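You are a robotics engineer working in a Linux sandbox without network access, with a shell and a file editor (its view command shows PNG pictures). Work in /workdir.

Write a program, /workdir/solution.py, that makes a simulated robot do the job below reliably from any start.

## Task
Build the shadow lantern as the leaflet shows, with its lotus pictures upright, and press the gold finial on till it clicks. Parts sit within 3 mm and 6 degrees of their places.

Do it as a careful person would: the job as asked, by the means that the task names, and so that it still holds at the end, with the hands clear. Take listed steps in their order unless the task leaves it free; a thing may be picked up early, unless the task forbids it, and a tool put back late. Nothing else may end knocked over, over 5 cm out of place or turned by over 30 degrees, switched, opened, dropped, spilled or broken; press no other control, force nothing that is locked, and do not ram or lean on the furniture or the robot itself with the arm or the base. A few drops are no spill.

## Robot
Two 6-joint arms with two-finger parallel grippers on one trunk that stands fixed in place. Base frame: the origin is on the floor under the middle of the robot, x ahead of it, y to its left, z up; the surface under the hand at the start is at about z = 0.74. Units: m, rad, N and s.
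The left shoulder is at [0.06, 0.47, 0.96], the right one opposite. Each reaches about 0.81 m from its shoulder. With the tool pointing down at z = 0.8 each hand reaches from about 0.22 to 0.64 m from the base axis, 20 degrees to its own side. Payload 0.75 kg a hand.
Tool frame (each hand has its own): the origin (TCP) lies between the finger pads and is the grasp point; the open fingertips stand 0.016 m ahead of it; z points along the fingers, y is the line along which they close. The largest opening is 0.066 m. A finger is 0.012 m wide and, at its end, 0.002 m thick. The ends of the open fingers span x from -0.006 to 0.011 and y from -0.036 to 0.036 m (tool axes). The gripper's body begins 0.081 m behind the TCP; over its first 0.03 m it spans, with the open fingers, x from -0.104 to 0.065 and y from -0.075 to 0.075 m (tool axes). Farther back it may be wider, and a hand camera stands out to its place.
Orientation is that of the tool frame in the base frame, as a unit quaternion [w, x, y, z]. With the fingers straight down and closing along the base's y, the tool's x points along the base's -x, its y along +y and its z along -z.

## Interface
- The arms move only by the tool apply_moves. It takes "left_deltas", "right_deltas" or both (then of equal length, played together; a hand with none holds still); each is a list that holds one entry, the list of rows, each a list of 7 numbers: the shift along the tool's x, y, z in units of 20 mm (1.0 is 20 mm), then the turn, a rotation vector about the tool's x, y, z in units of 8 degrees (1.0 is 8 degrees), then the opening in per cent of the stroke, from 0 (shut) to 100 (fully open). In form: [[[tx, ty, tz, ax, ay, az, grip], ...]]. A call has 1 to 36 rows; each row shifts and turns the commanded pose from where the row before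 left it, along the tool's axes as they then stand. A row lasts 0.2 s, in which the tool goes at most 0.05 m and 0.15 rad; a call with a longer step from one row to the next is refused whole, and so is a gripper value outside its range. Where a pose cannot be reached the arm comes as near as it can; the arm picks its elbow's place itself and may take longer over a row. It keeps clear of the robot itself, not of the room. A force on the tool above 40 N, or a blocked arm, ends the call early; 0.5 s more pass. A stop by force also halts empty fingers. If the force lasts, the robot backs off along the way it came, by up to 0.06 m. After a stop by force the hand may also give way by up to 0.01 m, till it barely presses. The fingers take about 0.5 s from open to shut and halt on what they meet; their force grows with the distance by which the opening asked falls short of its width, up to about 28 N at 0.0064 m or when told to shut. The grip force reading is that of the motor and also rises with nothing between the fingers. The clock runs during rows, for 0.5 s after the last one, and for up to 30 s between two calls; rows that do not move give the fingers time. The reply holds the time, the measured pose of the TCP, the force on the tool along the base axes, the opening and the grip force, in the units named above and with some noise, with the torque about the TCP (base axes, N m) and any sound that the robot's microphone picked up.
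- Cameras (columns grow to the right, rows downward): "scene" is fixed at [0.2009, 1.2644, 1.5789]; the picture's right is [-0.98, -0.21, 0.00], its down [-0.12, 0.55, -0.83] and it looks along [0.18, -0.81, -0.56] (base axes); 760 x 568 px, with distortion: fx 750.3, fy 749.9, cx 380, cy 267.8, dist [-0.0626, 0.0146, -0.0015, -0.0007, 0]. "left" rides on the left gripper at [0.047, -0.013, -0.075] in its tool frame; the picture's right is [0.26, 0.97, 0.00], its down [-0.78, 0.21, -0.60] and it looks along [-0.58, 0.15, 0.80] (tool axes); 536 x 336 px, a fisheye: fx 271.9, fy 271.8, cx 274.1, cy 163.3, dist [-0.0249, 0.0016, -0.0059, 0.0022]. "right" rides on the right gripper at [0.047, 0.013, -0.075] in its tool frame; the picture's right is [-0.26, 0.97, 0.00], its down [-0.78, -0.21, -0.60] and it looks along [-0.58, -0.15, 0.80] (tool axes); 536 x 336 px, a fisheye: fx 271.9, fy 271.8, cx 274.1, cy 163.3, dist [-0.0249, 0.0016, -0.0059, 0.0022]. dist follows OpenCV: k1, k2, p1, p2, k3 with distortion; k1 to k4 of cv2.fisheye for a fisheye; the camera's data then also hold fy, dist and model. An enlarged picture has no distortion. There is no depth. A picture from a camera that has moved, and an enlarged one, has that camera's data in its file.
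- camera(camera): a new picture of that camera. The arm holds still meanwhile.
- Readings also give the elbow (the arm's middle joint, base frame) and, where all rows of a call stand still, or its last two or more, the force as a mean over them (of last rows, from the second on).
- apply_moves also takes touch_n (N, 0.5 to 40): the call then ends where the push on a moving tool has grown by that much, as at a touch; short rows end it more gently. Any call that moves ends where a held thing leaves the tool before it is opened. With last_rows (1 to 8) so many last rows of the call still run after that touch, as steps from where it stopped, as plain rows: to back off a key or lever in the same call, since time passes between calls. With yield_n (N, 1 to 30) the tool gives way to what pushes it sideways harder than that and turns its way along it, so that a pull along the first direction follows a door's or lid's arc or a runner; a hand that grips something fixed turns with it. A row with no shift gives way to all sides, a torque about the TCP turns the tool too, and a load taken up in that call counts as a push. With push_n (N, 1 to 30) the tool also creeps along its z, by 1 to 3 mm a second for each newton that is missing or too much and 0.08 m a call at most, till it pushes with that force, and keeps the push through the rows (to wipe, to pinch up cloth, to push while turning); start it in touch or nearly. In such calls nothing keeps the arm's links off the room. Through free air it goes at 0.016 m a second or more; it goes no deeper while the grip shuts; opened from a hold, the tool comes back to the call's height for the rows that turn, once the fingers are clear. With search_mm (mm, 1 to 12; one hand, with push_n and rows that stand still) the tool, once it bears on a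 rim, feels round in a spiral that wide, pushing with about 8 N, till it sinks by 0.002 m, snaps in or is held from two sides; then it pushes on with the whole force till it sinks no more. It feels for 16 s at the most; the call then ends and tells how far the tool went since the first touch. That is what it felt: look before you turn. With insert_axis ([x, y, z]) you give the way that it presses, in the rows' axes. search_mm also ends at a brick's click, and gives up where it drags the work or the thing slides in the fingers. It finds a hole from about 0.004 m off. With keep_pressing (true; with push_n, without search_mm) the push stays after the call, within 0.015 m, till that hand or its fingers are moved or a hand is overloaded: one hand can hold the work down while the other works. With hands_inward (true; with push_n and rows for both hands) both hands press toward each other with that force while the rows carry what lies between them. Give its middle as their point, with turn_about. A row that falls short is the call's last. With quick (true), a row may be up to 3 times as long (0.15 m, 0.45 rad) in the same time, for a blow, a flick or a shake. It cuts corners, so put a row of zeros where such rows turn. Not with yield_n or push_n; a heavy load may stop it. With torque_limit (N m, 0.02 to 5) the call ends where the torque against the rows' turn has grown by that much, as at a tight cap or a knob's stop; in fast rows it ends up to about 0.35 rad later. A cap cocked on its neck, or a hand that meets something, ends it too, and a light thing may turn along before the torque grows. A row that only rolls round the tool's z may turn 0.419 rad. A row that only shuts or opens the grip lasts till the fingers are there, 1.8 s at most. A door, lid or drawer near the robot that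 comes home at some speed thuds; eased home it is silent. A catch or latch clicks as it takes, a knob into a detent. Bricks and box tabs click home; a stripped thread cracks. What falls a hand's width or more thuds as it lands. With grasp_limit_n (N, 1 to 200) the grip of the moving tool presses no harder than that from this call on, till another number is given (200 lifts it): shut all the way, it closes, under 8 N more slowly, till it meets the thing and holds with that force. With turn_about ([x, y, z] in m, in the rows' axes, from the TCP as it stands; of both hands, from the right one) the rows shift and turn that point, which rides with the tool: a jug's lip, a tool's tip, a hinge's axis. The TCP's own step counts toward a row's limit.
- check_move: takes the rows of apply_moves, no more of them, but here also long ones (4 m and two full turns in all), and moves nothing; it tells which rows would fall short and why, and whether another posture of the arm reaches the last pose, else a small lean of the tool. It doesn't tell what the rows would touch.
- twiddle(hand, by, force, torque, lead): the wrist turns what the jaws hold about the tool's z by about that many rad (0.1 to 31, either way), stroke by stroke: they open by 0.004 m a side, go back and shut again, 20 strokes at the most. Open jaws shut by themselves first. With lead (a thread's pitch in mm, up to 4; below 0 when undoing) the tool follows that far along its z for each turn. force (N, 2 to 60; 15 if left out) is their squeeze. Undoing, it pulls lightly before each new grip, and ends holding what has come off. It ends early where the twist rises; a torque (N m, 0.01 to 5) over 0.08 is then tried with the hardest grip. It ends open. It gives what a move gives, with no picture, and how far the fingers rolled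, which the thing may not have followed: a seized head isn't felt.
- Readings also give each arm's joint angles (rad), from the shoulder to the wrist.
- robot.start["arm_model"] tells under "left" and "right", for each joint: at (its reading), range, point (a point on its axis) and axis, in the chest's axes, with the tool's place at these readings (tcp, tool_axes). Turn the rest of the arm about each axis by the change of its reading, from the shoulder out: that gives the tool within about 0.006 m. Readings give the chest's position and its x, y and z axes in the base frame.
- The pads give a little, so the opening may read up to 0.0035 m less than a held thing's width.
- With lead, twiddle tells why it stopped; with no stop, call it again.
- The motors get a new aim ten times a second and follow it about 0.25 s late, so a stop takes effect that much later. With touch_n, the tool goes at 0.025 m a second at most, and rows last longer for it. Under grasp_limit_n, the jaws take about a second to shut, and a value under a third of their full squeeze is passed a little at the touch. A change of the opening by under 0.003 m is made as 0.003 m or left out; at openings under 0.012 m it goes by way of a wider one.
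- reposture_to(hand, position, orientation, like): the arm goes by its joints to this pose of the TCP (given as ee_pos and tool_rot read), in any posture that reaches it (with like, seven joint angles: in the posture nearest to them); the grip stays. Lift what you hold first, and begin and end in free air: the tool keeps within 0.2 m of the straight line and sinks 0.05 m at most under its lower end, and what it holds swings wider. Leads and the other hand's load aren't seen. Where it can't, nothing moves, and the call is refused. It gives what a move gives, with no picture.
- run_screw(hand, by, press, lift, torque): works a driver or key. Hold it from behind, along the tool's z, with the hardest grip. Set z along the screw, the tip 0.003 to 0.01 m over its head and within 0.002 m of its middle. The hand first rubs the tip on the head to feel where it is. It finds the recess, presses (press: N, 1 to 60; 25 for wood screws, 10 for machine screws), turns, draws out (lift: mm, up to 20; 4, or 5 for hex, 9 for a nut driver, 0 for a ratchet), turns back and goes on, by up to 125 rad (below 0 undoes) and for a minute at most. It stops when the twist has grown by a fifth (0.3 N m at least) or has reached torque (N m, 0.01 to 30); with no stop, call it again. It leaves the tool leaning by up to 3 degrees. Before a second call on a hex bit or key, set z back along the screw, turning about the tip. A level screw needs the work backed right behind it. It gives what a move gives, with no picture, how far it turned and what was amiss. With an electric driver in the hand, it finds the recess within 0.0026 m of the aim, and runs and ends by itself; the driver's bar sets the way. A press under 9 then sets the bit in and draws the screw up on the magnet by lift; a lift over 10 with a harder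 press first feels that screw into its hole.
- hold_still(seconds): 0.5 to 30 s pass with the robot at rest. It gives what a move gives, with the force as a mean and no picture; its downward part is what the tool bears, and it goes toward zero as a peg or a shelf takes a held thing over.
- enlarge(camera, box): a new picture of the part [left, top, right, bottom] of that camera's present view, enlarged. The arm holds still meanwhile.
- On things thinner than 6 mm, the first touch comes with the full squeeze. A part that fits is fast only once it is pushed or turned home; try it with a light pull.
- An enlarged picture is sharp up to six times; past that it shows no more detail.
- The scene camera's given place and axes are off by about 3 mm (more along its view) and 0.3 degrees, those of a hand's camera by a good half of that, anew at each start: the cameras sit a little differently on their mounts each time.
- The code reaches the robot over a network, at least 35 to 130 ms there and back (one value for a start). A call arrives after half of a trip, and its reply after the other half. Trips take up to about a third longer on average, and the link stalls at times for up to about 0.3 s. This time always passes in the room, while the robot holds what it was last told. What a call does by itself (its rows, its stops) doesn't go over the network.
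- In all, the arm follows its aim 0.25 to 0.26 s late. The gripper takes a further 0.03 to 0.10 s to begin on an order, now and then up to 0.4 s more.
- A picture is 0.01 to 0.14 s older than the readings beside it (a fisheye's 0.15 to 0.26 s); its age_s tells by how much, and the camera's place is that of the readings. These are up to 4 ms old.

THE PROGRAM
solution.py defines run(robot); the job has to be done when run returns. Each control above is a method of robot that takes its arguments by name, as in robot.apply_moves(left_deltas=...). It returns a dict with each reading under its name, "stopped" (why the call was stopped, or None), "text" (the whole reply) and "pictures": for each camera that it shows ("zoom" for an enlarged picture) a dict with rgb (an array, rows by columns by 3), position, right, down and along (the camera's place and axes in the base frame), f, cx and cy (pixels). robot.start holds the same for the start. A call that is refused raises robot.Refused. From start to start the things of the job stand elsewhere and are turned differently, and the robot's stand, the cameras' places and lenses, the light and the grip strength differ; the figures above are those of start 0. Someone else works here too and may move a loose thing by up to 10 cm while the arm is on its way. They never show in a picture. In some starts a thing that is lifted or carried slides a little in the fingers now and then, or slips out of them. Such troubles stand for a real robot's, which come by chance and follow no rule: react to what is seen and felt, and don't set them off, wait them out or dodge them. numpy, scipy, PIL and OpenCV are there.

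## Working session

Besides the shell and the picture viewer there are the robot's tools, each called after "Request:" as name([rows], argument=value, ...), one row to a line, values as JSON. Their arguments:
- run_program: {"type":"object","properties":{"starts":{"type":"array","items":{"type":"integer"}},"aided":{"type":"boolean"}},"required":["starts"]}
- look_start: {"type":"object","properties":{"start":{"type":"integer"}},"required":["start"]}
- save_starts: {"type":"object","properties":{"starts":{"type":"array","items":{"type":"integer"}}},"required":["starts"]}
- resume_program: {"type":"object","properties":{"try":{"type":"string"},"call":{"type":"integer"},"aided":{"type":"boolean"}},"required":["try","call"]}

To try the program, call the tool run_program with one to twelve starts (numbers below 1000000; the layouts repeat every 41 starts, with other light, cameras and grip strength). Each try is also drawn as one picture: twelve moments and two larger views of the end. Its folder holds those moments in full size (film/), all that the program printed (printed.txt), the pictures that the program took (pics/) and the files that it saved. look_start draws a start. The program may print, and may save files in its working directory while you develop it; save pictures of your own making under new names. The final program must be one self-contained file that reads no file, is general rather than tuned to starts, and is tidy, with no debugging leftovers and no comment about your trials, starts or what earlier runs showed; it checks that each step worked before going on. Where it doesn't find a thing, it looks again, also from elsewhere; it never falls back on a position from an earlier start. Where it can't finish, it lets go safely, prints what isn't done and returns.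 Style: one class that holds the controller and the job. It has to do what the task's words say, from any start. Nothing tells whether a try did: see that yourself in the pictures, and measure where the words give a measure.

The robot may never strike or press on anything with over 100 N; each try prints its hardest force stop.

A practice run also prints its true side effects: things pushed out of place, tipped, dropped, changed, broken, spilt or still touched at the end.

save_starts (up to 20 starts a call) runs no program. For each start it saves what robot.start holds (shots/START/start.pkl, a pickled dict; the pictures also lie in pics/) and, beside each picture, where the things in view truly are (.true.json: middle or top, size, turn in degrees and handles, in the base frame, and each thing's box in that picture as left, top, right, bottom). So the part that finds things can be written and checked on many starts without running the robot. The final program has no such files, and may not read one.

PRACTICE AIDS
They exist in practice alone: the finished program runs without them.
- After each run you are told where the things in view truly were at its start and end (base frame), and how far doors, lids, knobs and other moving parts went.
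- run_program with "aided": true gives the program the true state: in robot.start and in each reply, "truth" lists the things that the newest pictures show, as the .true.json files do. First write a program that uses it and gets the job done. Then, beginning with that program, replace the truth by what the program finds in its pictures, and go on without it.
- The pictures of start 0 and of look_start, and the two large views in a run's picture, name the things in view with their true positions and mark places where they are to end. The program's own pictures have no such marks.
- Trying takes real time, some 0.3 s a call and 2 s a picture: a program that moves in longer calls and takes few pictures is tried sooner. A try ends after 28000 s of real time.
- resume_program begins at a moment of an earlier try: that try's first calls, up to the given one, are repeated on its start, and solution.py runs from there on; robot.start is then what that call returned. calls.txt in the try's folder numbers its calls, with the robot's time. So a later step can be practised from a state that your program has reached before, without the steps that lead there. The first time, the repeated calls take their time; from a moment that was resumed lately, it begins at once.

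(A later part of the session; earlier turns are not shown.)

```bash
cd /workdir; cat src/a_geometry.py src/b_vision.py
```

```text
"""Builds the shadow lantern with two arms, guided by the two hand cameras.

The arms are first calibrated on pictures of the lantern base and the table is surveyed. Each part is then
found by fitting a model to its edges, picked up, passed on where one grasp cannot do both ends of the trip,
lined up over its seat while the other hand watches, lowered, and checked.
"""
from functools import lru_cache
from itertools import product
from types import SimpleNamespace as Record

import cv2
import numpy as np
from scipy.optimize import least_squares
from scipy.sparse.csgraph import dijkstra
from scipy.spatial import ConvexHull
from scipy.spatial.transform import Rotation

MM = 0.001
DEGREE = np.pi / 180
X, Y, Z = range(3)
RED, WOOD, WHITE, GOLD, DARK = range(5)
TABLE = 0.74
LAYER = TABLE + 0.065
STROKE = 0.066


# Poses: 4 x 4 matrices, singly or in batches.

def shift(x=0.0, y=0.0, z=0.0):
    x, y, z = np.broadcast_arrays(x, y, z)
    pose = np.tile(np.eye(4), x.shape + (1, 1))
    pose[..., X, 3], pose[..., Y, 3], pose[..., Z, 3] = x, y, z
    return pose


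def turn(axis, angle):
    i, j = (axis + 1) % 3, (axis + 2) % 3
    pose = np.tile(np.eye(4), np.shape(angle) + (1, 1))
    pose[..., i, i] = pose[..., j, j] = np.cos(angle)
    pose[..., j, i] = np.sin(angle)
    pose[..., i, j] = -np.sin(angle)
    return pose


def inverse(pose):
    result = pose.copy()
    result[..., :3, :3] = np.swapaxes(pose[..., :3, :3], -1, -2)
    result[..., :3, 3:] = -result[..., :3, :3] @ pose[..., :3, 3:]
    return result


def apply(pose, points):
    return np.atleast_2d(points) @ np.swapaxes(pose[..., :3, :3], -1, -2) + pose[..., None, :3, 3]


def nudged(pose, change):
    """The pose shifted by change[:3] and turned about its own origin by the rotation vector change[3:]."""
    result = pose.copy()
    result[:3, :3] = Rotation.from_rotvec(change[3:]).as_matrix() @ pose[:3, :3]
    result[:3, 3] += change[:3]
    return result


def difference(pose, other):
    """The change that nudges other onto pose."""
    rotation = Rotation.from_matrix(pose[..., :3, :3] @ np.swapaxes(other[..., :3, :3], -1, -2))
    return np.concatenate([pose[..., :3, 3] - other[..., :3, 3], rotation.as_rotvec()], axis=-1)


def length(vectors):
    return np.linalg.norm(vectors, axis=-1)


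def ramp(values, zero, one):
    return np.clip((values - zero) / (one - zero), 0, 1)


def disc(radius, step):
    """Level shifts on a grid, within a radius."""
    line = np.arange(-round(radius / step), round(radius / step) + 1) * step
    shifts = np.array(list(product(line, line, [0])))
    return shifts[length(shifts) <= radius + 1e-9]


# Shapes: unions of convex solids, given in millimetres.

def block(width, depth, bottom, top, x=0, y=0):
    return np.array(list(product((x - width / 2, x + width / 2), (y - depth / 2, y + depth / 2), (bottom, top))))


def circle(radius, z, x=0, y=0, sides=24):
    angles = (np.arange(sides) + 0.5) * 2 * np.pi / sides
    return np.column_stack([x + radius * np.cos(angles), y + radius * np.sin(angles), np.full(sides, z)])


def lathe(*profile, sides=24):
    return np.vstack([circle(radius, z, sides=sides) for radius, z in profile])


def square(*profile):
    return np.vstack([block(width, width, z, z)[::2] for width, z in profile])


def solid(corners, colour=None, spacing=6):
    """A convex solid with its faces, its edges (matched in pictures if it has a colour) and points on them."""
    corners = np.asarray(corners, float) * MM
    hull = ConvexHull(corners)
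    normals = hull.equations[:, :3]
    edges = np.array([[corners[face[k - 1]], corners[face[k - 2]], normals[i], normals[j], normals[i] + normals[j]]
                      for i, face in enumerate(hull.simplices) for k, j in enumerate(hull.neighbors[i])
                      if j > i and normals[i] @ normals[j] < 1 - 1e-6])
    points = np.vstack([np.linspace(a, b, int(length(b - a) / (spacing * MM)) + 2) for a, b in edges[:, :2]])
    points = points[np.unique(np.round(points / (2 * MM)), axis=0, return_index=True)[1]]
    return bounded(Record(planes=np.unique(hull.equations.round(6), axis=0), edges=edges, points=points,
                          corners=corners[hull.vertices], colour=colour))


def bounded(item):
    item.low, item.high = item.corners.min(0), item.corners.max(0)
    item.centre = (item.low + item.high) / 2
    item.radius = length(item.corners - item.centre).max()
    return item


def model(*solids, holes=(), marks=()):
    """A shape made of solids; holes are the rims of openings in its red faces, marks those of golden patches."""
    groups = [(item.edges, item.colour, False) for item in solids if item.colour is not None]
    for rims, colour, sign in (holes, RED, 1), (marks, GOLD, -1):
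        for rim in rims:
            ends = rim * MM, np.roll(rim, 1, axis=0) * MM
            up = np.tile([0, 0, 1], (len(rim), 1))
            groups.append((np.stack([*ends, up, up, sign * (ends[0].mean(0) - ends[0])], axis=1), colour, True))
    return bounded(Record(solids=solids, corners=np.vstack([item.corners for item in solids]),
                          edges=np.array([edge for edges, _, _ in groups for edge in edges]),
                          colours=np.array([colour for edges, colour, _ in groups for _ in edges]),
                          rims=np.array([rim for edges, _, rim in groups for _ in edges])))


def body(name, shape, pose=np.eye(4), parent=None):
    return Record(name=name, shape=shape, pose=pose, parent=parent)


def world(node, view=None):
    """The pose of a node in the base frame; with a view, as the hands stood when that was taken."""
    if node.parent is not None:
        return world(node.parent, view) @ node.pose
    return view.hands.get(node.name, node.pose) if view else node.pose


def rides_on(node, carrier):
    return node is carrier or (node.parent is not None and rides_on(node.parent, carrier))


def attach(node, parent):
    node.pose = world(node) if parent is None else inverse(world(parent)) @ world(node)
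    node.parent = parent


CORNERS = [(55, 55), (55, -55), (-55, -55), (-55, 55)]
BASE = model(solid(block(155.4, 155.4, 0, 7.5), DARK), solid(block(147.8, 147.8, 7.5, 27.3), RED),
             solid(lathe((2, 27.3), (2, 118), sides=4)),
             holes=[circle(15.8, 27.3, x) for x in (-27, 27)] + [circle(11.9, 27.3, *xy, 4) for xy in CORNERS])
LIGHT = model(solid(lathe((14, 0), (15, 1), (15, 32.5), (14, 33.5)), WHITE),
              solid(lathe((2.6, 33.5), (4.3, 38), (0.8, 47), sides=12), GOLD))
DRUM = model(solid(lathe((29, 0), (29, 56)), WHITE), marks=[circle(27.3, 56)])
POST = model(solid(square((13.3, 0), (16, 1.4), (16, 138.6), (13.3, 140)), RED),
             solid(lathe((3.65, 140), (3.65, 149), (1.2, 155), sides=12), WOOD))
PANEL = model(solid(block(100.6, 3.8, 0, 118), WOOD))
ROOF = model(solid(block(148, 148, 0, 6), RED), solid(square((92, 6), (26, 30)), RED),
             solid(lathe((11.5, 30), (11.5, 44)), RED),
             solid(lathe((3.6, 44), (3.6, 52), (2.6, 53), sides=12), WOOD),
             holes=[circle(4.8, 6, *xy, 12) for xy in CORNERS])
FINIAL = model(solid(lathe((8.9, 0), (8.9, 11.3), sides=16), GOLD),
               solid(lathe((8.9, 11.3), (10.9, 15.5), (10.9, 23.6), (5.8, 31), (1.6, 34), sides=16), GOLD))
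LANTERN = model(solid(block(126, 126, 27, 147.5)), solid(block(148, 148, 147.5, 163)),
                solid(square((92, 153.5), (23, 180), (23, 191))))
BOARD = model(solid(block(260, 300, 0, 10), WOOD))
POST_SLOTS = list(product((-90, -30, 30, 90), [105]))
POST_RACK = model(solid(block(215, 34, 10, 26, 0, 105)))
PANEL_SLOTS = list(product((-66, 66), (41, 111)))
PANEL_RACK = model(*[solid(block(80, 25, 10, 26, *xy)) for xy in PANEL_SLOTS])
LEAFLET = model(solid(np.vstack([block(420, 3, 0, 0, 0, -76), block(420, 3, 265, 265, 0, 76)]), WHITE),
                solid(np.vstack([block(400, 180, 0, 0, 0, 25), block(400, 1, 240, 240, 0, 70)])))
FURNITURE = [body("table", model(solid(block(2000, 3000, 600, TABLE / MM, 500), spacing=3000))),
             body("platform", model(solid(block(600, 1250, 600, 835, -130), spacing=3000))),
             body("next table", model(solid(block(1000, 600, 600, 1020, 650, -940), spacing=3000))),
             *[body("shoulder", model(solid(block(300, 180, 835, 1000, 0, y), spacing=30))) for y in (-470, 470)]]
UPPER_ARM = model(solid(block(130, 100, 0, 340, 25), spacing=25))
FOREARM = model(solid(block(80, 90, -40, 320), spacing=20))
PALM = [solid(block(64, 152, -108, -70, -6), spacing=8), solid(block(56, 60, -200, -108, -8), spacing=12),
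        solid(block(75, 42, -136, -90, -75.5), spacing=10), solid(block(39, 50, -92, -78, 45.5), spacing=10)]


@lru_cache(maxsize=None)
def fingers(narrow, wide):
    """The room that the fingers take at all openings from narrow to wide (whole millimetres)."""
    sections = [(16, 0, 11, 0, 2), (0, -9, 15, 0, 10), (-42, -32, 32, 4, 28), (-70, -26, 26, 6, 28)]
    return model(*[solid([(x, side * y, z) for z, back, front, inner, outer in pair for x in (back, front)
                          for y in (narrow / 2 + inner, wide / 2 + outer)], spacing=5)
                   for side in (-1, 1) for pair in zip(sections, sections[1:])])


@lru_cache(maxsize=None)
def gripper(narrow, wide):
    return model(*fingers(narrow, wide).solids, *PALM)


# Distances and lines of sight.

def outside(item, points):
    return np.maximum(item.low - points, points - item.high).max(-1)


def distance(item, points, reach):
    """For each row of points, how near it comes to a solid (negative inside), counted up to reach."""
    gaps = np.minimum(outside(item, points), reach)
    near = gaps < reach
    gaps[near] = np.maximum(gaps[near], (points[near] @ item.planes[:, :3].T + item.planes[:, 3]).max(1))
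    return np.minimum(gaps.min(1), reach)


def clearance(shape, poses, bodies, reach=0.03):
    """For each pose of a shape, its distance from the nearest of the bodies, counted up to reach."""
    gaps = np.full(len(poses), reach)
    for other in bodies:
        local = inverse(world(other)) @ poses
        close = np.flatnonzero(outside(other.shape, apply(local, shape.centre)[:, 0]) < shape.radius + reach)
        for own in shape.solids if len(close) else ():
            corners = apply(local[close], own.corners)
            low, high = corners.min(1), corners.max(1)
            for item in other.shape.solids:
                near = close[(np.maximum(item.low - high, low - item.high).max(1) < gaps[close]) & (gaps[close] > 0)]
                if len(near):
                    there = distance(item, apply(local[near], own.points), reach)
                    back = distance(own, apply(inverse(local[near]), item.points), reach)
                    gaps[near] = np.minimum(gaps[near], np.minimum(there, back))
    return gaps


def hidden(eye, points, bodies):
    """Which of the points the bodies hide from the eye."""
    covered = np.zeros(len(points), bool)
    for other in bodies:
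        local = inverse(world(other))
        start = apply(local, eye)[0]
        rays = apply(local, points) - start
        squares = (rays * rays).sum(1)

        def passing(item):
            along = np.clip(rays @ (item.centre - start) / squares, 0, 1)
            return np.flatnonzero(~covered & (length(start + rays * along[:, None] - item.centre) < item.radius))

        for item in other.shape.solids if len(passing(other.shape)) else ():
            near = passing(item)
            slopes = rays[near] @ item.planes[:, :3].T
            steps = -(item.planes @ np.append(start, 1) + 1e-4) / np.where(np.abs(slopes) < 1e-12, 1e-12, slopes)
            covered[near] = (np.where(slopes < 0, steps, 0).max(1, initial=0)
                             < np.where(slopes >= 0, steps, 1).min(1, initial=1))
    return covered


# Kinematics. Joint angles are signed so that both arms share them; the wrist is always bent the same way.

UPPER, CRANK, HAND = 0.3, 0.06, 0.2
CRANK_ANGLE = np.arctan2(CRANK, UPPER)
LOWEST = np.array([-2.2, -1.5, 0.5, -2.95, 0.3, -2.95])
HIGHEST = np.array([2.2, 1.14, 2.6, 2.95, 2.0, 2.95])
HOME = np.array([0, -0.6, 1.85, 0, 1.6, 0])
FRICTION = np.array([6, 11, 8, 3, 3, 6]) * 1e-3
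STIFFNESS = np.array([43, 265, 227, 78, 37, 10.4])


def links(arm, joints):
    """The poses of the upper arm, the forearm and the tool."""
    q = np.moveaxis(joints, -1, 0)
    upper = shift(*arm.shoulder) @ turn(Z, q[0]) @ turn(Y, q[1])
    fore = upper @ shift(CRANK, 0, UPPER) @ turn(Y, q[2]) @ turn(Z, q[3])
    return upper, fore, fore @ shift(z=UPPER) @ turn(Y, q[4]) @ turn(Z, q[5]) @ shift(z=HAND)


def forward(arm, joints):
    return links(arm, joints)[2]


def solve(arm, tool):
    """The joint angles for a pose of the tool; out of reach, those of the stretched arm."""
    x, y, z = np.moveaxis(tool[..., :3, 3] - HAND * tool[..., :3, Z] - arm.shoulder, -1, 0)
    upper = np.hypot(CRANK, UPPER)
    bend = np.arccos(np.clip((x * x + y * y + z * z - upper ** 2 - UPPER ** 2) / (2 * upper * UPPER), -1, 1))
    waist = np.arctan2(y, x)
    lean = np.arctan2(np.hypot(x, y), z) - np.arctan2(UPPER * np.sin(bend), upper + UPPER * np.cos(bend))
    rest = turn(Y, -lean - bend) @ turn(Z, -waist) @ tool
    return np.stack([waist, lean - CRANK_ANGLE, bend + CRANK_ANGLE, np.arctan2(rest[..., Y, Z], rest[..., X, Z]),
                     np.arccos(np.clip(rest[..., Z, Z], -1, 1)), np.arctan2(rest[..., Z, Y], -rest[..., Z, X])], -1)


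def strain(joints):
    """How awkward a posture is: infinite beyond the working range, growing towards its ends."""
    room = np.minimum(joints - LOWEST, HIGHEST - joints)
    cost = ramp(room, 0.35, 0) ** 2 @ [1, 1, 2, 1, 2, 1] + 0.15 * np.abs(joints[..., [3, 5]]).sum(-1)
    return np.where(room.min(-1) > 0, cost, np.inf)


def sag(joints):
    """How far the arm's weight turns each joint beyond its aim."""
    angles = joints[1] + CRANK_ANGLE, joints[1] + joints[2], joints[3], joints[4]
    (upper, slope, roll, wrist), (_, level, straight, ahead) = np.sin(angles), np.cos(angles)
    elbow = 9 * slope + 2.6 * (slope * ahead + level * straight * wrist)
    return 1e-3 * np.array([0, 21 * upper + 0.9 * elbow, elbow, -9 * slope * roll * wrist,
                            4.4 * (level * wrist + slope * straight * ahead), 0])


def yielding(arm, joints, point, forces):
    """For each force, the change of the joints' aims by which a point of the tool pushes with it."""
    places = apply(forward(arm, joints + 1e-4 * np.eye(7, 6, -1)), point)[:, 0]
    return forces @ (places[1:] - places[0]).T / 1e-4 / STIFFNESS


def between(start, end):
    """Closely spaced postures on the straight way from start to end."""
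    return np.linspace(start, end, int((np.abs(end - start) * [1, 1, 1, 0.5, 0.5, 0.3]).max() / 0.025) + 2)


def rows_needed(tools):
    """How many rows each step between the poses takes at full speed."""
    steps = difference(tools[1:], tools[:-1])
    return np.maximum(length(steps[:, :3]) / 0.046, length(steps[:, 3:]) / 0.14)


def paced(arm, start, end):
    """One posture a row on the straight way from start to end, starting and stopping gently."""
    postures = between(start, end)
    times = np.append(0, np.cumsum(rows_needed(forward(arm, postures))))
    progress = np.cumsum([0.4, *np.ones(int(times[-1] * 1.05)), 0.45, 0.15, 0])
    shares = np.interp(progress / progress[-1] * times[-1], times, np.linspace(0, 1, len(times)))
    return start + np.outer(shares, end - start)


# Vision: models are sought by their outlines and then fitted to the edges in the pictures.

def colour_maps(image):
    """How much each pixel looks like each of the colours."""
    hue, saturation, value = np.moveaxis(cv2.cvtColor(image, cv2.COLOR_RGB2HSV), -1, 0)
    hue = (hue + 90) % 360 - 90
    lit = ramp(value, 0.06, 0.14)
    warm = ramp(hue, 16, 26) * ramp(hue, 80, 65) * lit
    return [ramp(hue, -45, -30) * ramp(hue, 24, 14) * ramp(saturation, 0.18, 0.3) * lit,
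            warm * ramp(saturation, 0.12, 0.22),
            ramp(saturation - 0.08 * warm, 0.28, 0.15) * ramp(value, 0.2, 0.35),
            warm * ramp(saturation, 0.38, 0.58),
            ramp(value, 0.4, 0.25) * ramp(saturation * value, 0.12, 0.07)]


def make_view(name, picture, pose, blockers, hands):
    image = cv2.GaussianBlur(picture["rgb"].astype(np.float32) / 255, (0, 0), 0.7)
    return Record(name=name, pose=pose, parent=None, image=image, colours=colour_maps(image), blockers=blockers,
                  hands=hands, focal=picture["f"], centre=np.array([picture["cx"], picture["cy"]]))


def project(view, points):
    """Pixels and depths of points."""
    local = (points - view.pose[:3, 3]) @ view.pose[:3, :3]
    depth = np.maximum(local[..., 2], MM)
    return view.focal * local[..., :2] / depth[..., None] + view.centre, depth


def in_picture(view, pixels):
    return np.all((pixels > 4) & (pixels < np.array(view.image.shape[1::-1]) - 5), axis=-1)


def read(image, pixels):
    pixels = pixels.astype(np.float32)
    return cv2.remap(image, pixels[..., 0], pixels[..., 1], cv2.INTER_LINEAR, borderMode=cv2.BORDER_REPLICATE)


def edge_points(view, thing, scene, count=200):
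    """Points on the edges of a thing that the view should show, with their outward normals in the picture."""
    shape, pose = thing.shape, world(thing, view)
    itself, others = body(thing.name, shape, pose), [other for other in scene if other is not thing]
    eye = apply(inverse(pose), view.pose[:3, 3])[0]
    rays = eye - shape.edges[:, 0]
    facing = np.einsum("nkj,nj->nk", shape.edges[:, 2:4], rays / length(rays)[:, None])
    contour = (facing[:, 0] > 0) != (facing[:, 1] > 0)
    sharp = (shape.edges[:, 2] * shape.edges[:, 3]).sum(1) < 0.6
    drawn = np.flatnonzero(contour | ((facing.min(1) > 0.1) & (sharp | shape.rims)))
    ends = project(view, apply(pose, shape.edges[drawn, :2]))[0]
    spans = np.append(0, np.cumsum(np.minimum(length(ends[:, 0] - ends[:, 1]), 1500)))
    step = np.clip(spans[-1] / count, 2.5, 2000 / count)
    places = np.interp(np.arange(step / 2, spans[-1], step), spans, np.arange(len(spans)))
    index = drawn[places.astype(int)]
    start, end, _, _, outward = np.moveaxis(shape.edges[index], 1, 0)
    local = start + (end - start) * (places % 1)[:, None]
    across = np.cross(local - eye, end - start)
    across *= (np.where((across * outward).sum(1) < 0, -1, 1) / (length(across) + 1e-12))[:, None]
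    points = apply(pose, local)
    pixels, depths = project(view, points)
    normals = (across @ pose[:3, :3].T @ view.pose[:3, :3])[:, :2]
    seen = in_picture(view, pixels) & (depths > 0.02)
    seen[seen] = ~hidden(view.pose[:3, 3], points[seen], [itself, *others, *view.blockers])
    beyond = apply(pose, eye + 2 * (local + across * MM - eye))[seen]
    telling = (contour[index[seen]] & ~hidden(view.pose[:3, 3], beyond, [itself])) | shape.rims[index[seen]]
    return Record(view=view, thing=thing, local=local[seen], points=points[seen], pixels=pixels[seen],
                  scale=view.focal / depths[seen], normals=(normals / (length(normals)[:, None] + 1e-12))[seen],
                  colours=shape.colours[index[seen]], rims=shape.rims[index[seen]], telling=telling)


def match(edges, reach):
    """Finds for each edge point the best edge in the picture within reach (in metres) along its normal."""
    view, normals = edges.view, edges.normals
    edges.reach = int(np.clip(reach * np.median(edges.scale), 3, 40))
    steps = np.arange(-edges.reach - 3, edges.reach + 4.0)
    lines = edges.pixels[:, None] + normals[:, None] * steps[:, None]
    sideways = normals[:, None, ::-1] * [1.5, -1.5]
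    profiles = sum(read(view.image, lines + k * sideways) for k in (-1, 0, 1)) / 3
    contrast = length(profiles[:, 4:-2] - profiles[:, 2:-4])
    inside = read(view.image, lines - normals[:, None] * 1.8 * MM * edges.scale[:, None, None])
    own_colour = np.choose(edges.colours[:, None], colour_maps(profiles))[:, 1:-5]
    own_colour = np.maximum(own_colour, colour_maps(inside)[GOLD][:, 1:-5] * (edges.colours == GOLD)[:, None])
    quality = ramp(contrast / (0.15 + profiles[:, 3:-3].max(2)), 0, 0.15) * (0.1 + 0.9 * own_colour)
    holes = edges.rims & (edges.colours == RED)
    quality[holes[:, None] & (profiles[:, 5:-1].sum(2) > profiles[:, 1:-5].sum(2))] = 0
    peaks = (contrast[:, 1:-1] >= contrast[:, :-2]) & (contrast[:, 1:-1] > contrast[:, 2:])
    scores = quality[:, 1:-1] * peaks * np.exp(-(steps[4:-4] / edges.reach) ** 2)
    rows, best = np.arange(len(scores)), scores.argmax(1) + 1
    before, peak, after = (contrast[rows, best + k] for k in (-1, 0, 1))
    fine = np.clip(0.5 * (before - after) / np.minimum(before - 2 * peak + after, -1e-6), -0.5, 0.5)
    edges.offsets = steps[best + 3] + fine
    edges.weights = quality[rows, best] * (scores.max(1) > 0) * (quality[rows, best] > 0.2)
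    return edges


def matches(views, things, scene, reach):
    found = [edge_points(view, thing, scene) for view in views for thing in things]
    return [match(edges, reach) for edges in found if len(edges.points) > 2]


def fit(views, things, free, scene, reaches=(6 * MM, 3 * MM, 1.5 * MM, 0.8 * MM)):
    """Moves the free nodes, given with the spread of their six coordinates, till the things match the views."""
    nodes = [node for node, _ in free]
    starts = np.array([node.pose for node in nodes])
    prior = np.concatenate([spread for _, spread in free]) ** -2.0
    for reach in reaches:
        found = matches(views, things, scene, reach)
        for round_ in range(5):
            normal = np.diag(prior)
            pull = prior * difference(starts, np.array([node.pose for node in nodes])).ravel()
            for edges in found:
                view, points = edges.view, apply(world(edges.thing, edges.view), edges.local)
                pixels, depths = project(view, points)
                misses = ((edges.pixels - pixels) * edges.normals).sum(1) + edges.offsets
                outward = (edges.normals * (pixels - view.centre)).sum(1)
                slopes = np.column_stack([view.focal * edges.normals, -outward]) / depths[:, None]
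                slopes = slopes @ view.pose[:3, :3].T
                jacobian = np.zeros((len(points), len(prior)))
                for k, node in enumerate(nodes):
                    sign = int(rides_on(edges.thing, node)) - int(view is node)
                    if sign:
                        axes = np.eye(3) if node.parent is None else world(node.parent)[:3, :3]
                        levers = np.cross(points - world(node)[:3, 3], slopes)
                        jacobian[:, 6 * k:6 * k + 6] = sign * np.hstack([slopes @ axes, levers @ axes])
                noise = max(0.6, 0.15 * MM * edges.scale.mean(), edges.reach / 3 * 0.7 ** round_)
                weights = 0.3 * edges.weights / (noise + misses ** 2 / noise) ** 2
                normal = normal + jacobian.T @ (jacobian * weights[:, None])
                pull = pull + jacobian.T @ (weights * misses)
            for node, change in zip(nodes, np.linalg.solve(normal, pull).reshape(-1, 6)):
                node.pose = nudged(node.pose, change)


def agreement(views, things, scene):
    """The share of the things' outlines and rims that the views bear out."""
    hits = total = 0
    for edges in matches(views, things, scene, MM):
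        close = np.abs(edges.offsets) < np.maximum(1, 0.4 * MM * edges.scale)
        hits += (ramp(edges.weights, 0.2, 0.5) * close)[edges.telling].sum()
        total += edges.telling.sum()
    return hits / max(total, 20)


def seek(views, things, scene, poses, shifts, margin):
    """Tries the first thing at all poses and shifts; returns the poses, each at its best shift, best first."""
    moves = shifts if things[0].parent is None else shifts @ world(things[0].parent)[:3, :3].T
    results = []
    for pose in poses:
        things[0].pose = pose
        contrast, total = np.zeros(len(shifts)), 10
        for view, thing in product(views, things):
            edges = edge_points(view, thing, scene, 80)
            for colour in set(edges.colours[edges.telling]):
                use = edges.telling & (edges.colours == colour)
                pixels = project(view, edges.points[use, None] + moves)[0]
                step = (edges.normals * np.maximum(margin * edges.scale, 2)[:, None])[use, None]
                change = read(view.colours[colour], pixels - step) - read(view.colours[colour], pixels + step)
                contrast += (change * in_picture(view, pixels)).sum(0)
                total += use.sum()
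        results.append((contrast.max() / total, shift(*shifts[contrast.argmax()]) @ pose))
    return [pose for _, pose in sorted(results, key=lambda result: -result[0])]


def patches(views, colour, height, size, scene, count):
    """The places above the table where the views agree on a patch of this colour and size that is not yet known."""
    cell = 0.004
    places = np.stack(np.meshgrid(np.arange(0.17, 0.9, cell), np.arange(-0.58, 0.7, cell), TABLE + height), -1)[:, :, 0]
    votes, voters = np.zeros((2, *places.shape[:2]), np.float32)
    for view in views:
        unknown = np.ones(view.image.shape[:2], np.float32)
        for thing in [*scene, *view.blockers]:
            for item in thing.shape.solids:
                pixels, depths = project(view, apply(world(thing), item.corners))
                if depths.min() > 0.01:
                    cv2.fillConvexPoly(unknown, cv2.convexHull(pixels.round().astype(np.int32)), 0)
        pixels = project(view, places)[0]
        valid = read(cv2.erode(unknown, np.ones((5, 5))), pixels) * in_picture(view, pixels)
        votes += valid * read(view.colours[colour], pixels)
        voters += valid
    cells = round(size / cell) | 1
    shares = votes / (voters + 0.5)
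    scores = cv2.blur(shares, (cells, cells)) - 0.7 * cv2.blur(shares, (3 * cells, 3 * cells))
    found = []
    while len(found) < count and scores.max() > 0.12:
        found.append(places[np.unravel_index(scores.argmax(), scores.shape)])
        scores[length(places - found[-1]) < max(size, 0.03)] = 0
    return found
```

```bash
cd /workdir; cat src/c_kinds.py src/d_motion.py
```

```text
# Helpers for looking.

LOOSE_THINGS = [body("loose things", model(solid(block(2000, 3000, 600, LAYER / MM, 500), spacing=3000)))]
UNSURVEYED = [body("unsurveyed table", model(solid(block(900, 2000, 600, 925, 620), spacing=3000))),
              body("unsurveyed back", model(solid(block(500, 2000, 600, 1020, 830), spacing=3000)))]


def spread(level, height, tilt, yaw):
    """How far a pose may be off: along x and y and along z in millimetres, in tilt and in yaw in degrees."""
    return np.array([level * MM, level * MM, height * MM, tilt * DEGREE, tilt * DEGREE, yaw * DEGREE])


def yawed(pose, first, last, step):
    """A pose turned about the vertical through its origin by a range of angles in degrees."""
    return [nudged(pose, [0, 0, 0, 0, 0, angle * DEGREE]) for angle in np.arange(first, last + step / 2, step)]


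def around(centre, radius):
    """Points that mark out a level square."""
    return centre + radius * np.array([[0, 0, 0], [1, 0, 0], [-1, 0, 0], [0, 1, 0], [0, -1, 0]])


def middle(thing):
    return apply(world(thing), thing.shape.centre)[0]


def outline(thing, margin=0.0):
    """The corners of a box round a thing."""
    ends = zip(thing.shape.low - margin, thing.shape.high + margin)
    return apply(world(thing), np.array(list(product(*ends))))


def make_arm(name, start):
    picture = start["pictures"][name]
    camera = shift(*picture["position"])
    camera[:3, :3] = Rotation.from_matrix(np.column_stack([picture[k] for k in ("right", "down", "along")])).as_matrix()
    mount = inverse(read_pose(start, name)) @ camera
    return Record(name=name, shoulder=np.array([0.06, 0.47 if name == "left" else -0.47, 0.96]), parent=None,
                  offsets=np.zeros(6), given_mount=mount, mount=mount, lens=picture, load=None, grip=100,
                  rising=np.ones(6, int), lag=np.zeros((2, 6)), reserved=[], stopped=False)


def read_pose(reply, name):
    pose = shift(*reply[name + "_ee_pos"])
    pose[:3, :3] = Rotation.from_quat(np.roll(reply[name + "_tool_rot"], -1)).as_matrix()
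    return pose


def lens_pixels(arm, cameras, points):
    """Where points lie in the hand camera's own fisheye picture."""
    local = apply(inverse(cameras), points)
    radii = length(local[..., :2])[..., None] + 1e-9
    angles = local[..., :2] / radii * np.arctan2(radii, local[..., 2:])
    return arm.lens["f"] * angles + [arm.lens["cx"], arm.lens["cy"]]


def in_band(arm, cameras, points):
    """Which points lie in the band of the hand camera's view that the fingers leave free."""
    across, down = np.moveaxis(lens_pixels(arm, cameras, points), -1, 0)
    return (np.abs(across - arm.lens["cx"]) < 0.66 * arm.lens["f"]) & (down > 0) & (down < arm.lens["cy"])


def directions(eyes, points):
    rays = eyes[..., None, :] - points
    return rays / length(rays)[..., None]


def novelty(arm, centre, earlier):
    """A merit for cameras that look at a point from other sides and postures than earlier ones."""
    def merit(cameras, postures):
        before = (forward(arm, np.array(earlier)) @ arm.mount)[:, :3, 3]
        sides = length(directions(cameras[:, :3, 3], centre) - directions(before, centre)[:, 0])
        return (2 * sides + 0.6 * np.minimum(length(postures[:, None] - np.array(earlier)), 2.5)).min(1)
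    return merit if earlier else None


def showing(views, thing, scene, count=5):
    """The views that show a thing best."""
    points = apply(world(thing), (thing.shape.corners[::3] + thing.shape.centre) / 2)
    ratings = []
    for view in views:
        pixels, depths = project(view, points)
        seen = in_picture(view, pixels)
        seen[seen] = ~hidden(view.pose[:3, 3], points[seen], [x for x in scene if x is not thing] + view.blockers)
        ratings.append(seen.mean() * view.focal / length(points.mean(0) - view.pose[:3, 3]))
    return [views[k] for k in np.argsort(ratings)[::-1][:count] if ratings[k] > 0]


def resting(shape, rotation, x, y, floor):
    """The pose in which a shape, so turned, has its middle over a point and just touches a floor."""
    middle = apply(rotation, shape.centre)[0]
    return shift(x - middle[X], y - middle[Y], floor - apply(rotation, shape.corners)[:, Z].min()) @ rotation


def stances(tilts, period=360, step=30):
    """Rotations by which a part may lie: tilts of its axis and turns about the vertical, in degrees."""
    return [turn(Z, yaw * DEGREE) @ turn(X, tilt * DEGREE)
            for tilt in tilts for yaw in (range(0, period, step) if tilt % 180 or period < 360 else [0])]


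# The kinds of parts and the ways to hold them.

def turns(count):
    return turn(Z, np.arange(count) * 2 * np.pi / count)


def grasps(depth, *holds, swivels=(0,)):
    """Poses of the tool in a part's frame. A hold gives x and z of the point between the pads, which lies depth
    ahead of the TCP, and the first and last tilt of the tool; all in millimetres and degrees."""
    return np.array([turn(Z, swivel * DEGREE) @ shift(x * MM, 0, z * MM) @ turn(Y, np.pi + tilt * DEGREE)
                     @ turn(Z, flip) @ shift(-3 * MM, 0, -depth * MM)
                     for x, z, first, last in holds for tilt in range(first, last + 1, 15)
                     for swivel in swivels for flip in (0, np.pi)])


def opening(kind, slack):
    """The width, in whole millimetres, that leaves some slack on either side of a part."""
    return min(round(kind.thickness + 2 * slack), round(STROKE / MM))


def clear_of(tools, height):
    """How far the tool has to rise from each pose for its fingers to be above a height."""
    return height - apply(tools, fingers(0, 0).corners)[..., Z].min(-1)


def headroom(tools, shape, pose, mouth=0.0):
    """How far above each pose of the tool it is free to travel, both with and without the part at its pose."""
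    heights = apply(pose, shape.corners)[:, Z]
    return np.maximum(clear_of(tools, max(heights.max(), LAYER)), max(LAYER - heights.min(), mouth)) + 0.022


def make_seat(name, parent, x, y, z, yaw, mouth):
    """The place of a part on its parent; mouth is how far above it the two first meet."""
    return Record(name=name, kind=KINDS[name], parent=parent, mouth=mouth * MM, part=None, ready=True,
                  pose=shift(x * MM, y * MM, z * MM) @ turn(Z, yaw * DEGREE))


# A cue is the colour, height and size of a patch that gives a part away. Turns are those that leave it looking the
# same, drops the heights above its seat at which it may be let go, and squeeze the hardest grip that it bears.
KINDS = {
    "tea light": Record(shape=LIGHT, cue=(WHITE, 0.025, 0.022), stances=stances((0, 70, 90)), turns=turns(24),
                        grasps=grasps(10, (0, 25, 0, 135)), thickness=30, squeeze=200, drops=(3, 7, 11), slender=False),
    "drum": Record(shape=DRUM, cue=(GOLD, 0.06, 0.045), stances=stances((0, 17), step=45), turns=turns(24),
                   grasps=grasps(4, (0, 42, 0, 75)), thickness=58, squeeze=6, drops=(0,), slender=False),
    "post": Record(shape=POST, cue=(RED, 0.015, 0.014), stances=stances([90], step=8), turns=turns(4),
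                   grasps=grasps(3, (0, 128, 0, 75), (0, 108, 30, 90), (0, 70, 60, 90)),
                   thickness=16, squeeze=200, drops=(0,), slender=True),
    "panel": Record(shape=PANEL, cue=(GOLD, 0.008, 0.08), stances=stances([90], step=8), turns=turns(2),
                    grasps=grasps(4, *[(x, 114, 0, 60) for x in (-25, 0, 25)], (44, 112, 30, 90), (47, 70, 60, 90)),
                    thickness=4, squeeze=200, drops=(0, 12, 24), slender=True),
    "roof": Record(shape=ROOF, cue=(RED, 0.025, 0.12), stances=stances([0], 90, 6), turns=turns(4),
                   grasps=grasps(9, (0, 39, 0, 45), swivels=range(0, 90, 15)),
                   thickness=23, squeeze=200, drops=(0,), slender=False),
    "finial": Record(shape=FINIAL, cue=(GOLD, 0.015, 0.016), stances=stances((0, 90, 110)), turns=turns(24),
                     grasps=grasps(10, (0, 19.5, 0, 135)), thickness=22, squeeze=200, drops=(0,), slender=False),
}
MEETINGS = (shift(*np.array(list(product((0.3, 0.38, 0.46), np.arange(-0.2, 0.3, 0.1), (0.86, 0.94)))).T)[:, None]
            @ turns(24)).reshape(-1, 4, 4)


class LanternBuilder:
    """Controls both arms and builds the lantern."""

    def __init__(self, robot):
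        self.robot = robot
        self.random = np.random.default_rng(0)
        self.arms = [make_arm(name, robot.start) for name in ("left", "right")]
        self.things = []
        self.keep_out = UNSURVEYED
        self.base = body("base", BASE)
        self.parts = [Record(name=f"{name} {k + 1}", kind=kind, shape=kind.shape, pose=None, parent=None)
                      for (name, kind), count in zip(KINDS.items(), (2, 1, 4, 4, 1, 1)) for k in range(count)]
        self.seats = [*[make_seat("tea light", self.base, x, 0, 7.5, 0, 20) for x in (-27, 27)],
                      make_seat("drum", self.base, 0, 0, 66, 0, 52),
                      *[make_seat("post", self.base, x, y, 7.5, 0, 20) for x, y in CORNERS],
                      *[make_seat("panel", self.base, 0, y, 27.3, 0, 135) for y in (-55, 55)],
                      *[make_seat("panel", self.base, x, 0, 27.3, 90, 135) for x in (-55, 55)],
                      make_seat("roof", self.base, 0, 0, 147.5, 0, 15),
                      make_seat("finial", self.base, 0, 0, 191.5, 0, 9)]
        self.seats[-1].ready = False
        self.note(robot.start)

    # Moving the arms.

    def note(self, reply):
        """Takes over the readings of a reply."""
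        for arm in self.arms:
            arm.reading = read_pose(reply, arm.name)
            arm.angles = reply[arm.name + "_joint angles"]
            arm.width = reply[arm.name + "_width"]
            arm.push = reply[arm.name + "_contact_force"][Z]
            arm.joints = solve(arm, arm.reading) + arm.offsets
            arm.pose = forward(arm, arm.joints)
        self.reply = reply

    def other(self, arm):
        return self.arms[arm is self.arms[0]]

    def nearest(self, point):
        return min(self.arms, key=lambda arm: length(arm.shoulder - point))

    def bodies(self, arm, joints=None):
        width = round(arm.width / MM)
        shapes = UPPER_ARM, FOREARM, gripper(width, width)
        poses = links(arm, arm.joints if joints is None else joints)
        return [body(arm.name, shape, pose) for shape, pose in zip(shapes, poses)]

    def obstacles(self, *ignored):
        return FURNITURE + [thing for thing in self.things if not any(rides_on(thing, x) for x in ignored)]

    def room(self, arm, postures):
        """For each posture, the distance of the arm and its load from everything else."""
        upper, fore, tool = links(arm, postures)
        other = self.other(arm)
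        other_arm = [link for joints in [other.joints, *other.reserved] for link in self.bodies(other, joints)]
        obstacles = self.keep_out + self.obstacles(arm) + other_arm
        gaps = [clearance(self.bodies(arm)[2].shape, tool, obstacles), clearance(FOREARM, fore, obstacles),
                clearance(UPPER_ARM, upper, other_arm)]
        if arm.load:
            gaps.append(clearance(arm.load.shape, tool @ arm.load.pose, obstacles))
        return np.min(gaps, axis=0)

    def synchronise(self, arm):
        """Gives the arm an absolute aim near its present pose, so that relative rows start from a known one."""
        tool = shift(z=0.01) @ arm.reading
        self.note(self.robot.reposture_to(hand=arm.name, position=tool[:3, 3].tolist(), like=arm.angles,
                                          orientation=np.roll(Rotation.from_matrix(tool[:3, :3]).as_quat(), 1).tolist()))
        arm.aim, arm.wish, arm.stopped = solve(arm, tool), arm.joints, False

    def follow(self, arm, path, pause=1, **options):
        """Leads the arm through postures, aiming ahead of each joint by the lag that friction and weight cause."""
        aims = [arm.aim]
        for joints in path:
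            arm.rising = np.where(np.abs(joints - arm.wish) > 1e-4, joints > arm.wish, arm.rising)
            arm.wish = joints
            aim = joints - arm.offsets - sag(joints) + np.choose(arm.rising, arm.lag + [-FRICTION, FRICTION])
            count = int(rows_needed(forward(arm, np.array([aims[-1], aim])))[0]) + 1
            aims.extend(np.linspace(aims[-1], aim, count + 1)[1:])
        arm.aim = aims[-1]
        tools = forward(arm, np.array(aims + [arm.aim] * pause))
        steps = difference(inverse(tools[:-1]) @ tools[1:], np.eye(4))
        rows = np.column_stack([steps[:, :3] / 0.02, steps[:, 3:] / (8 * DEGREE), np.full(len(steps), arm.grip)])
        for first in range(0, len(rows), 36):
            self.note(self.robot.apply_moves(**{arm.name + "_deltas": [rows[first:first + 36].tolist()]}, **options))
            if self.reply["stopped"]:
                arm.aim, arm.wish, arm.stopped = arm.joints - arm.offsets - sag(arm.joints), arm.joints, True
                raise RuntimeError(f"the {arm.name} arm was stopped: {self.reply['stopped']}")

    def route(self, arm, goal, margin):
        """The stops of a free way to a posture, or None."""
        ends = np.array([arm.wish, goal])
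        tools = forward(arm, ends)
        end_gaps = self.room(arm, ends)
        lifted = solve(arm, shift(z=np.array([[0.03], [0.07], [0.12], [0.18]])) @ tools).reshape(-1, 6)
        share = self.random.choice([0, 0.5, 1], (60, 1))
        raised = ends[0] + share * (goal - ends[0]) + self.random.normal([0, -0.35, 0.1, 0, 0, 0], 0.25, (60, 6))
        stops = np.vstack([lifted, raised, HOME])
        stops = np.vstack([ends, stops[np.isfinite(strain(stops))]])

        def free(postures):
            away = length(forward(arm, postures)[:, None, :3, 3] - tools[:, :3, 3])
            return self.room(arm, postures) >= np.minimum(margin, (0.8 * end_gaps - MM + 0.08 * away).min(1))

        if free(between(*ends)).all():
            return [goal]
        stops = stops[free(stops)]
        costs = length((stops[:, None] - stops) * [1, 1, 1, 0.4, 0.4, 0.2]) + 0.2
        costs[0, 1] = 0
        cleared = set()
        for _ in range(80):
            before = dijkstra(costs, indices=0, return_predecessors=True)[1]
            if before[1] < 0:
                break
            chain = [1]
            while chain[0]:
                chain.insert(0, before[chain[0]])
            for leg in zip(chain, chain[1:]):
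                if leg not in cleared and not free(between(*stops[list(leg)])).all():
                    costs[leg] = 0
                    break
                cleared.add(leg)
            else:
                return list(stops[chain[1:]])
        return None

    def travel(self, arm, goal, pause=0):
        """Takes the arm to a posture on a free way; tells whether there was one."""
        stops = self.route(arm, goal, 0.02) or self.route(arm, goal, 0.01)
        if stops:
            arm.lag[:] = 0
            self.follow(arm, np.vstack([paced(arm, *leg) for leg in zip([arm.wish] + stops, stops)]), pause)
        return bool(stops)

    def reach(self, arm, joints):
        if not self.travel(arm, joints):
            raise RuntimeError(f"the {arm.name} arm has no free way")

    def park(self, arm):
        if np.abs(arm.wish - HOME).max() > 0.1:
            self.reach(arm, HOME)

    def glide(self, arm, tool, step=0.005, pause=1):
        """Moves the tool in a straight line."""
        start = forward(arm, arm.wish)
        change = difference(tool, start)
        count = int(max(length(change[:3]), 0.15 * length(change[3:])) / step) + 1
        path = [nudged(start, change * (k + 1) / count) for k in range(count)]
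        self.follow(arm, solve(arm, np.array(path)), pause)

    def learn(self, arm, gain):
        """Corrects the lag of the joints, for the way each last turned, by a share of their present miss."""
        arm.lag[arm.rising, range(6)] += gain * (arm.wish - arm.joints)
        arm.lag = np.clip(arm.lag, -0.025, 0.025)

    def settle(self, arm, tool, start, point=np.zeros(3), least=1):
        """Strokes the tool from start to a pose at least so many times, till a point of it arrives on target."""
        goal = solve(arm, tool)
        back = solve(arm, start) - goal
        back = np.copysign(np.maximum(np.abs(back), 0.6 * FRICTION), back)
        for stroke in range(6):
            self.follow(arm, goal + np.outer([1, 1, 0.75, 0.5, 0.25, 0], back), pause=3)
            self.learn(arm, 1 / (1.3 + stroke))
            if stroke + 1 >= least and length((apply(arm.pose, point) - apply(tool, point)) * [1, 1, 0.5]) < 1.1 * MM:
                break

    def wiggle(self, arm):
        """Presses the foot of the load gently to all sides, so that it slides off a chamfer."""
        forces = np.vstack([0.6 * turns(8)[[*range(8), 0], :3, X], np.zeros(3)])
        self.follow(arm, arm.wish + yielding(arm, arm.wish, arm.load.pose[:3, 3], forces), pause=3)

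    def lower(self, arm, tool, step):
        """Lowers the tool to a pose step by step, wiggling where the load is held up; tells whether it got there."""
        free, wiggles = arm.push, 0
        for _ in range(40):
            height, held_up = arm.pose[Z, 3] - tool[Z, 3], arm.push > free + 3
            if height < (3 if held_up else 1.5) * MM or (held_up and wiggles):
                break
            if held_up:
                self.wiggle(arm)
            else:
                self.learn(arm, 0.4 * (not wiggles))
                self.glide(arm, shift(z=max(height - step, -MM)) @ tool, 0.004, pause=3)
            wiggles = int(held_up)
        return height < 3 * MM

    def open_fingers(self, arm, width):
        """Sets the fingers to a width in millimetres."""
        arm.grip = 100 * width * MM / STROKE
        for _ in range(4):
            if abs(arm.width / MM - width) > 2.5:
                self.follow(arm, [], pause=2)

    def holds(self, arm, part):
        return part.kind.thickness / 2 < arm.width / MM < part.kind.thickness + 3

    def grip(self, arm, part):
        """Shuts the fingers on a part and makes it the arm's load."""
        arm.grip = 0
        for _ in range(4):
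            before = arm.width
            self.follow(arm, [], pause=2, grasp_limit_n=part.kind.squeeze)
            if abs(arm.width - before) < 0.7 * MM:
                break
        if not self.holds(arm, part):
            self.open_fingers(arm, opening(part.kind, 8))
            raise RuntimeError(f"the {arm.name} hand missed the {part.name}")
        attach(part, arm)
        arm.load = part

    def release(self, arm):
        part, arm.load = arm.load, None
        if part.parent is arm:
            attach(part, None)
        self.open_fingers(arm, self.widest(part, arm.pose))

    # Looking.

    def enlarge(self, arm, left, top, size):
        picture = self.robot.enlarge(camera=arm.name, box=[left, top, left + size, top + size])["pictures"]["zoom"]
        width = round(arm.width / MM)
        blockers = [body("fingers", fingers(width, width), arm.pose)] + self.bodies(self.other(arm))
        return make_view(arm.name, picture, arm.pose @ arm.mount, blockers, {x.name: x.pose for x in self.arms})

    def snap(self, arm, points):
        """An enlarged picture of the part of the hand camera's view that holds the points."""
        frame = np.array(arm.lens["rgb"].shape[1::-1])
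        pixels = np.clip(lens_pixels(arm, arm.pose @ arm.mount, points), 0, frame)
        size = int(np.clip(np.ptp(pixels, axis=0).max(), frame[0] / 6, frame[1]))
        left, top = np.clip((pixels.min(0) + pixels.max(0) - size) / 2, 0, frame - size).astype(int).tolist()
        return self.enlarge(arm, left, top, size)

    def panorama(self, arm):
        """Enlarged pictures of the band of the hand camera's view that lies beyond the fingers."""
        size, middle = round(0.72 * arm.lens["f"]), round(arm.lens["cx"])
        return [self.enlarge(arm, left, 0, size) for left in (middle + size // 16 - size, middle - size // 16)]

    def vantage(self, arm, points, distance, slopes, merit=None, ignored=()):
        """Takes the hand camera where it sees the points from about a distance, at a slope from the vertical within
        a range of degrees; merit rates the candidate cameras and postures. Tells whether it got there."""
        count = 4000
        bearings, rolls = self.random.uniform(-np.pi, np.pi, (2, count))
        ranges = self.random.uniform(1, 1.4, count)
        cameras = (shift(*points.mean(0)) @ turn(Z, bearings) @ turn(Y, np.pi - self.random.uniform(*slopes, count) * DEGREE)
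                   @ shift(z=-distance * ranges) @ turn(Z, rolls) @ turn(X, -19 * DEGREE))
        postures = solve(arm, cameras @ inverse(arm.mount))
        costs = 0.3 * strain(postures) + 2 * ranges + 0.25 * length(postures - arm.wish)
        usable = np.isfinite(costs)
        if not usable.any():
            return False
        cameras, postures, costs = cameras[usable], postures[usable], costs[usable]
        if merit:
            costs -= merit(cameras, postures)
        best = []
        for batch in np.array_split(np.argsort(costs), len(costs) // 150 + 1):
            if len(best) < 60:
                best.extend(batch[self.room(arm, postures[batch]) > 0.025])
        best = np.array(best[:60], int)
        blockers = [thing for thing in self.things if thing not in ignored] + self.bodies(self.other(arm))
        costs[best] += [6 * hidden(cameras[k, :3, 3], points, blockers).mean() for k in best]
        return any(self.travel(arm, postures[k], pause=2) for k in best[np.argsort(costs[best])][:4])

    def look_round(self, arm, focus, frame, distance, slopes, count, ignored):
        """Pictures of the frame points from different sides, taken where the focus points are in plain view."""
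        views, earlier = [], []
        for _ in range(count):
            if self.vantage(arm, focus, distance, slopes, novelty(arm, focus.mean(0), earlier), ignored):
                earlier.append(arm.joints)
                views.append(self.snap(arm, frame))
        return views

    def locate(self, views, things, poses, radius, leeway, tries=2):
        """Seeks the first of the things within a radius of some poses and fits it; returns how well the views agree.
        A thing on the table is sought on the level, a held one in the plane of the pads."""
        step = max(radius / 10, 1.5 * MM)
        shifts = disc(radius, step)[:, [X, Z, Y] if things[0].parent in self.arms else [X, Y, Z]]
        scene = self.things + [thing for thing in things if thing not in self.things]
        found, results = seek(views, things, scene, poses, shifts, step), []
        for bonus, things[0].pose in [(0.05, poses[0])] + [(0, pose) for pose in found[:tries]]:
            copies = [Record(**vars(view)) for view in views]
            free = [(things[0], leeway)] + [(view, spread(0.5, 0.5, 0.12, 0.12)) for view in copies if len(views) > 1]
            fit(copies, things, free, scene, np.geomspace(2.5 * step, 0.8 * MM, 5))
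            results.append((agreement(copies, things, scene), bonus, things[0].pose))
        score, _, things[0].pose = max(results, key=lambda result: result[0] + result[1])
        return score

    def examine(self, arm, part, poses, radius):
        """Looks closely at the place where a resting part should be and fits it; tells whether it is there."""
        part.pose = poses[0]
        focus, frame = (outline(part) + middle(part)) / 2, outline(part, radius + 0.005)
        views = self.look_round(arm, focus, frame, 0.15 + part.shape.radius, (10, 55), 2, [part])
        if views and self.locate(views, [part], poses, radius, spread(8, 8, 10, 10), 3) > 0.55:
            return True
        part.pose = poses[0]
        return False
```

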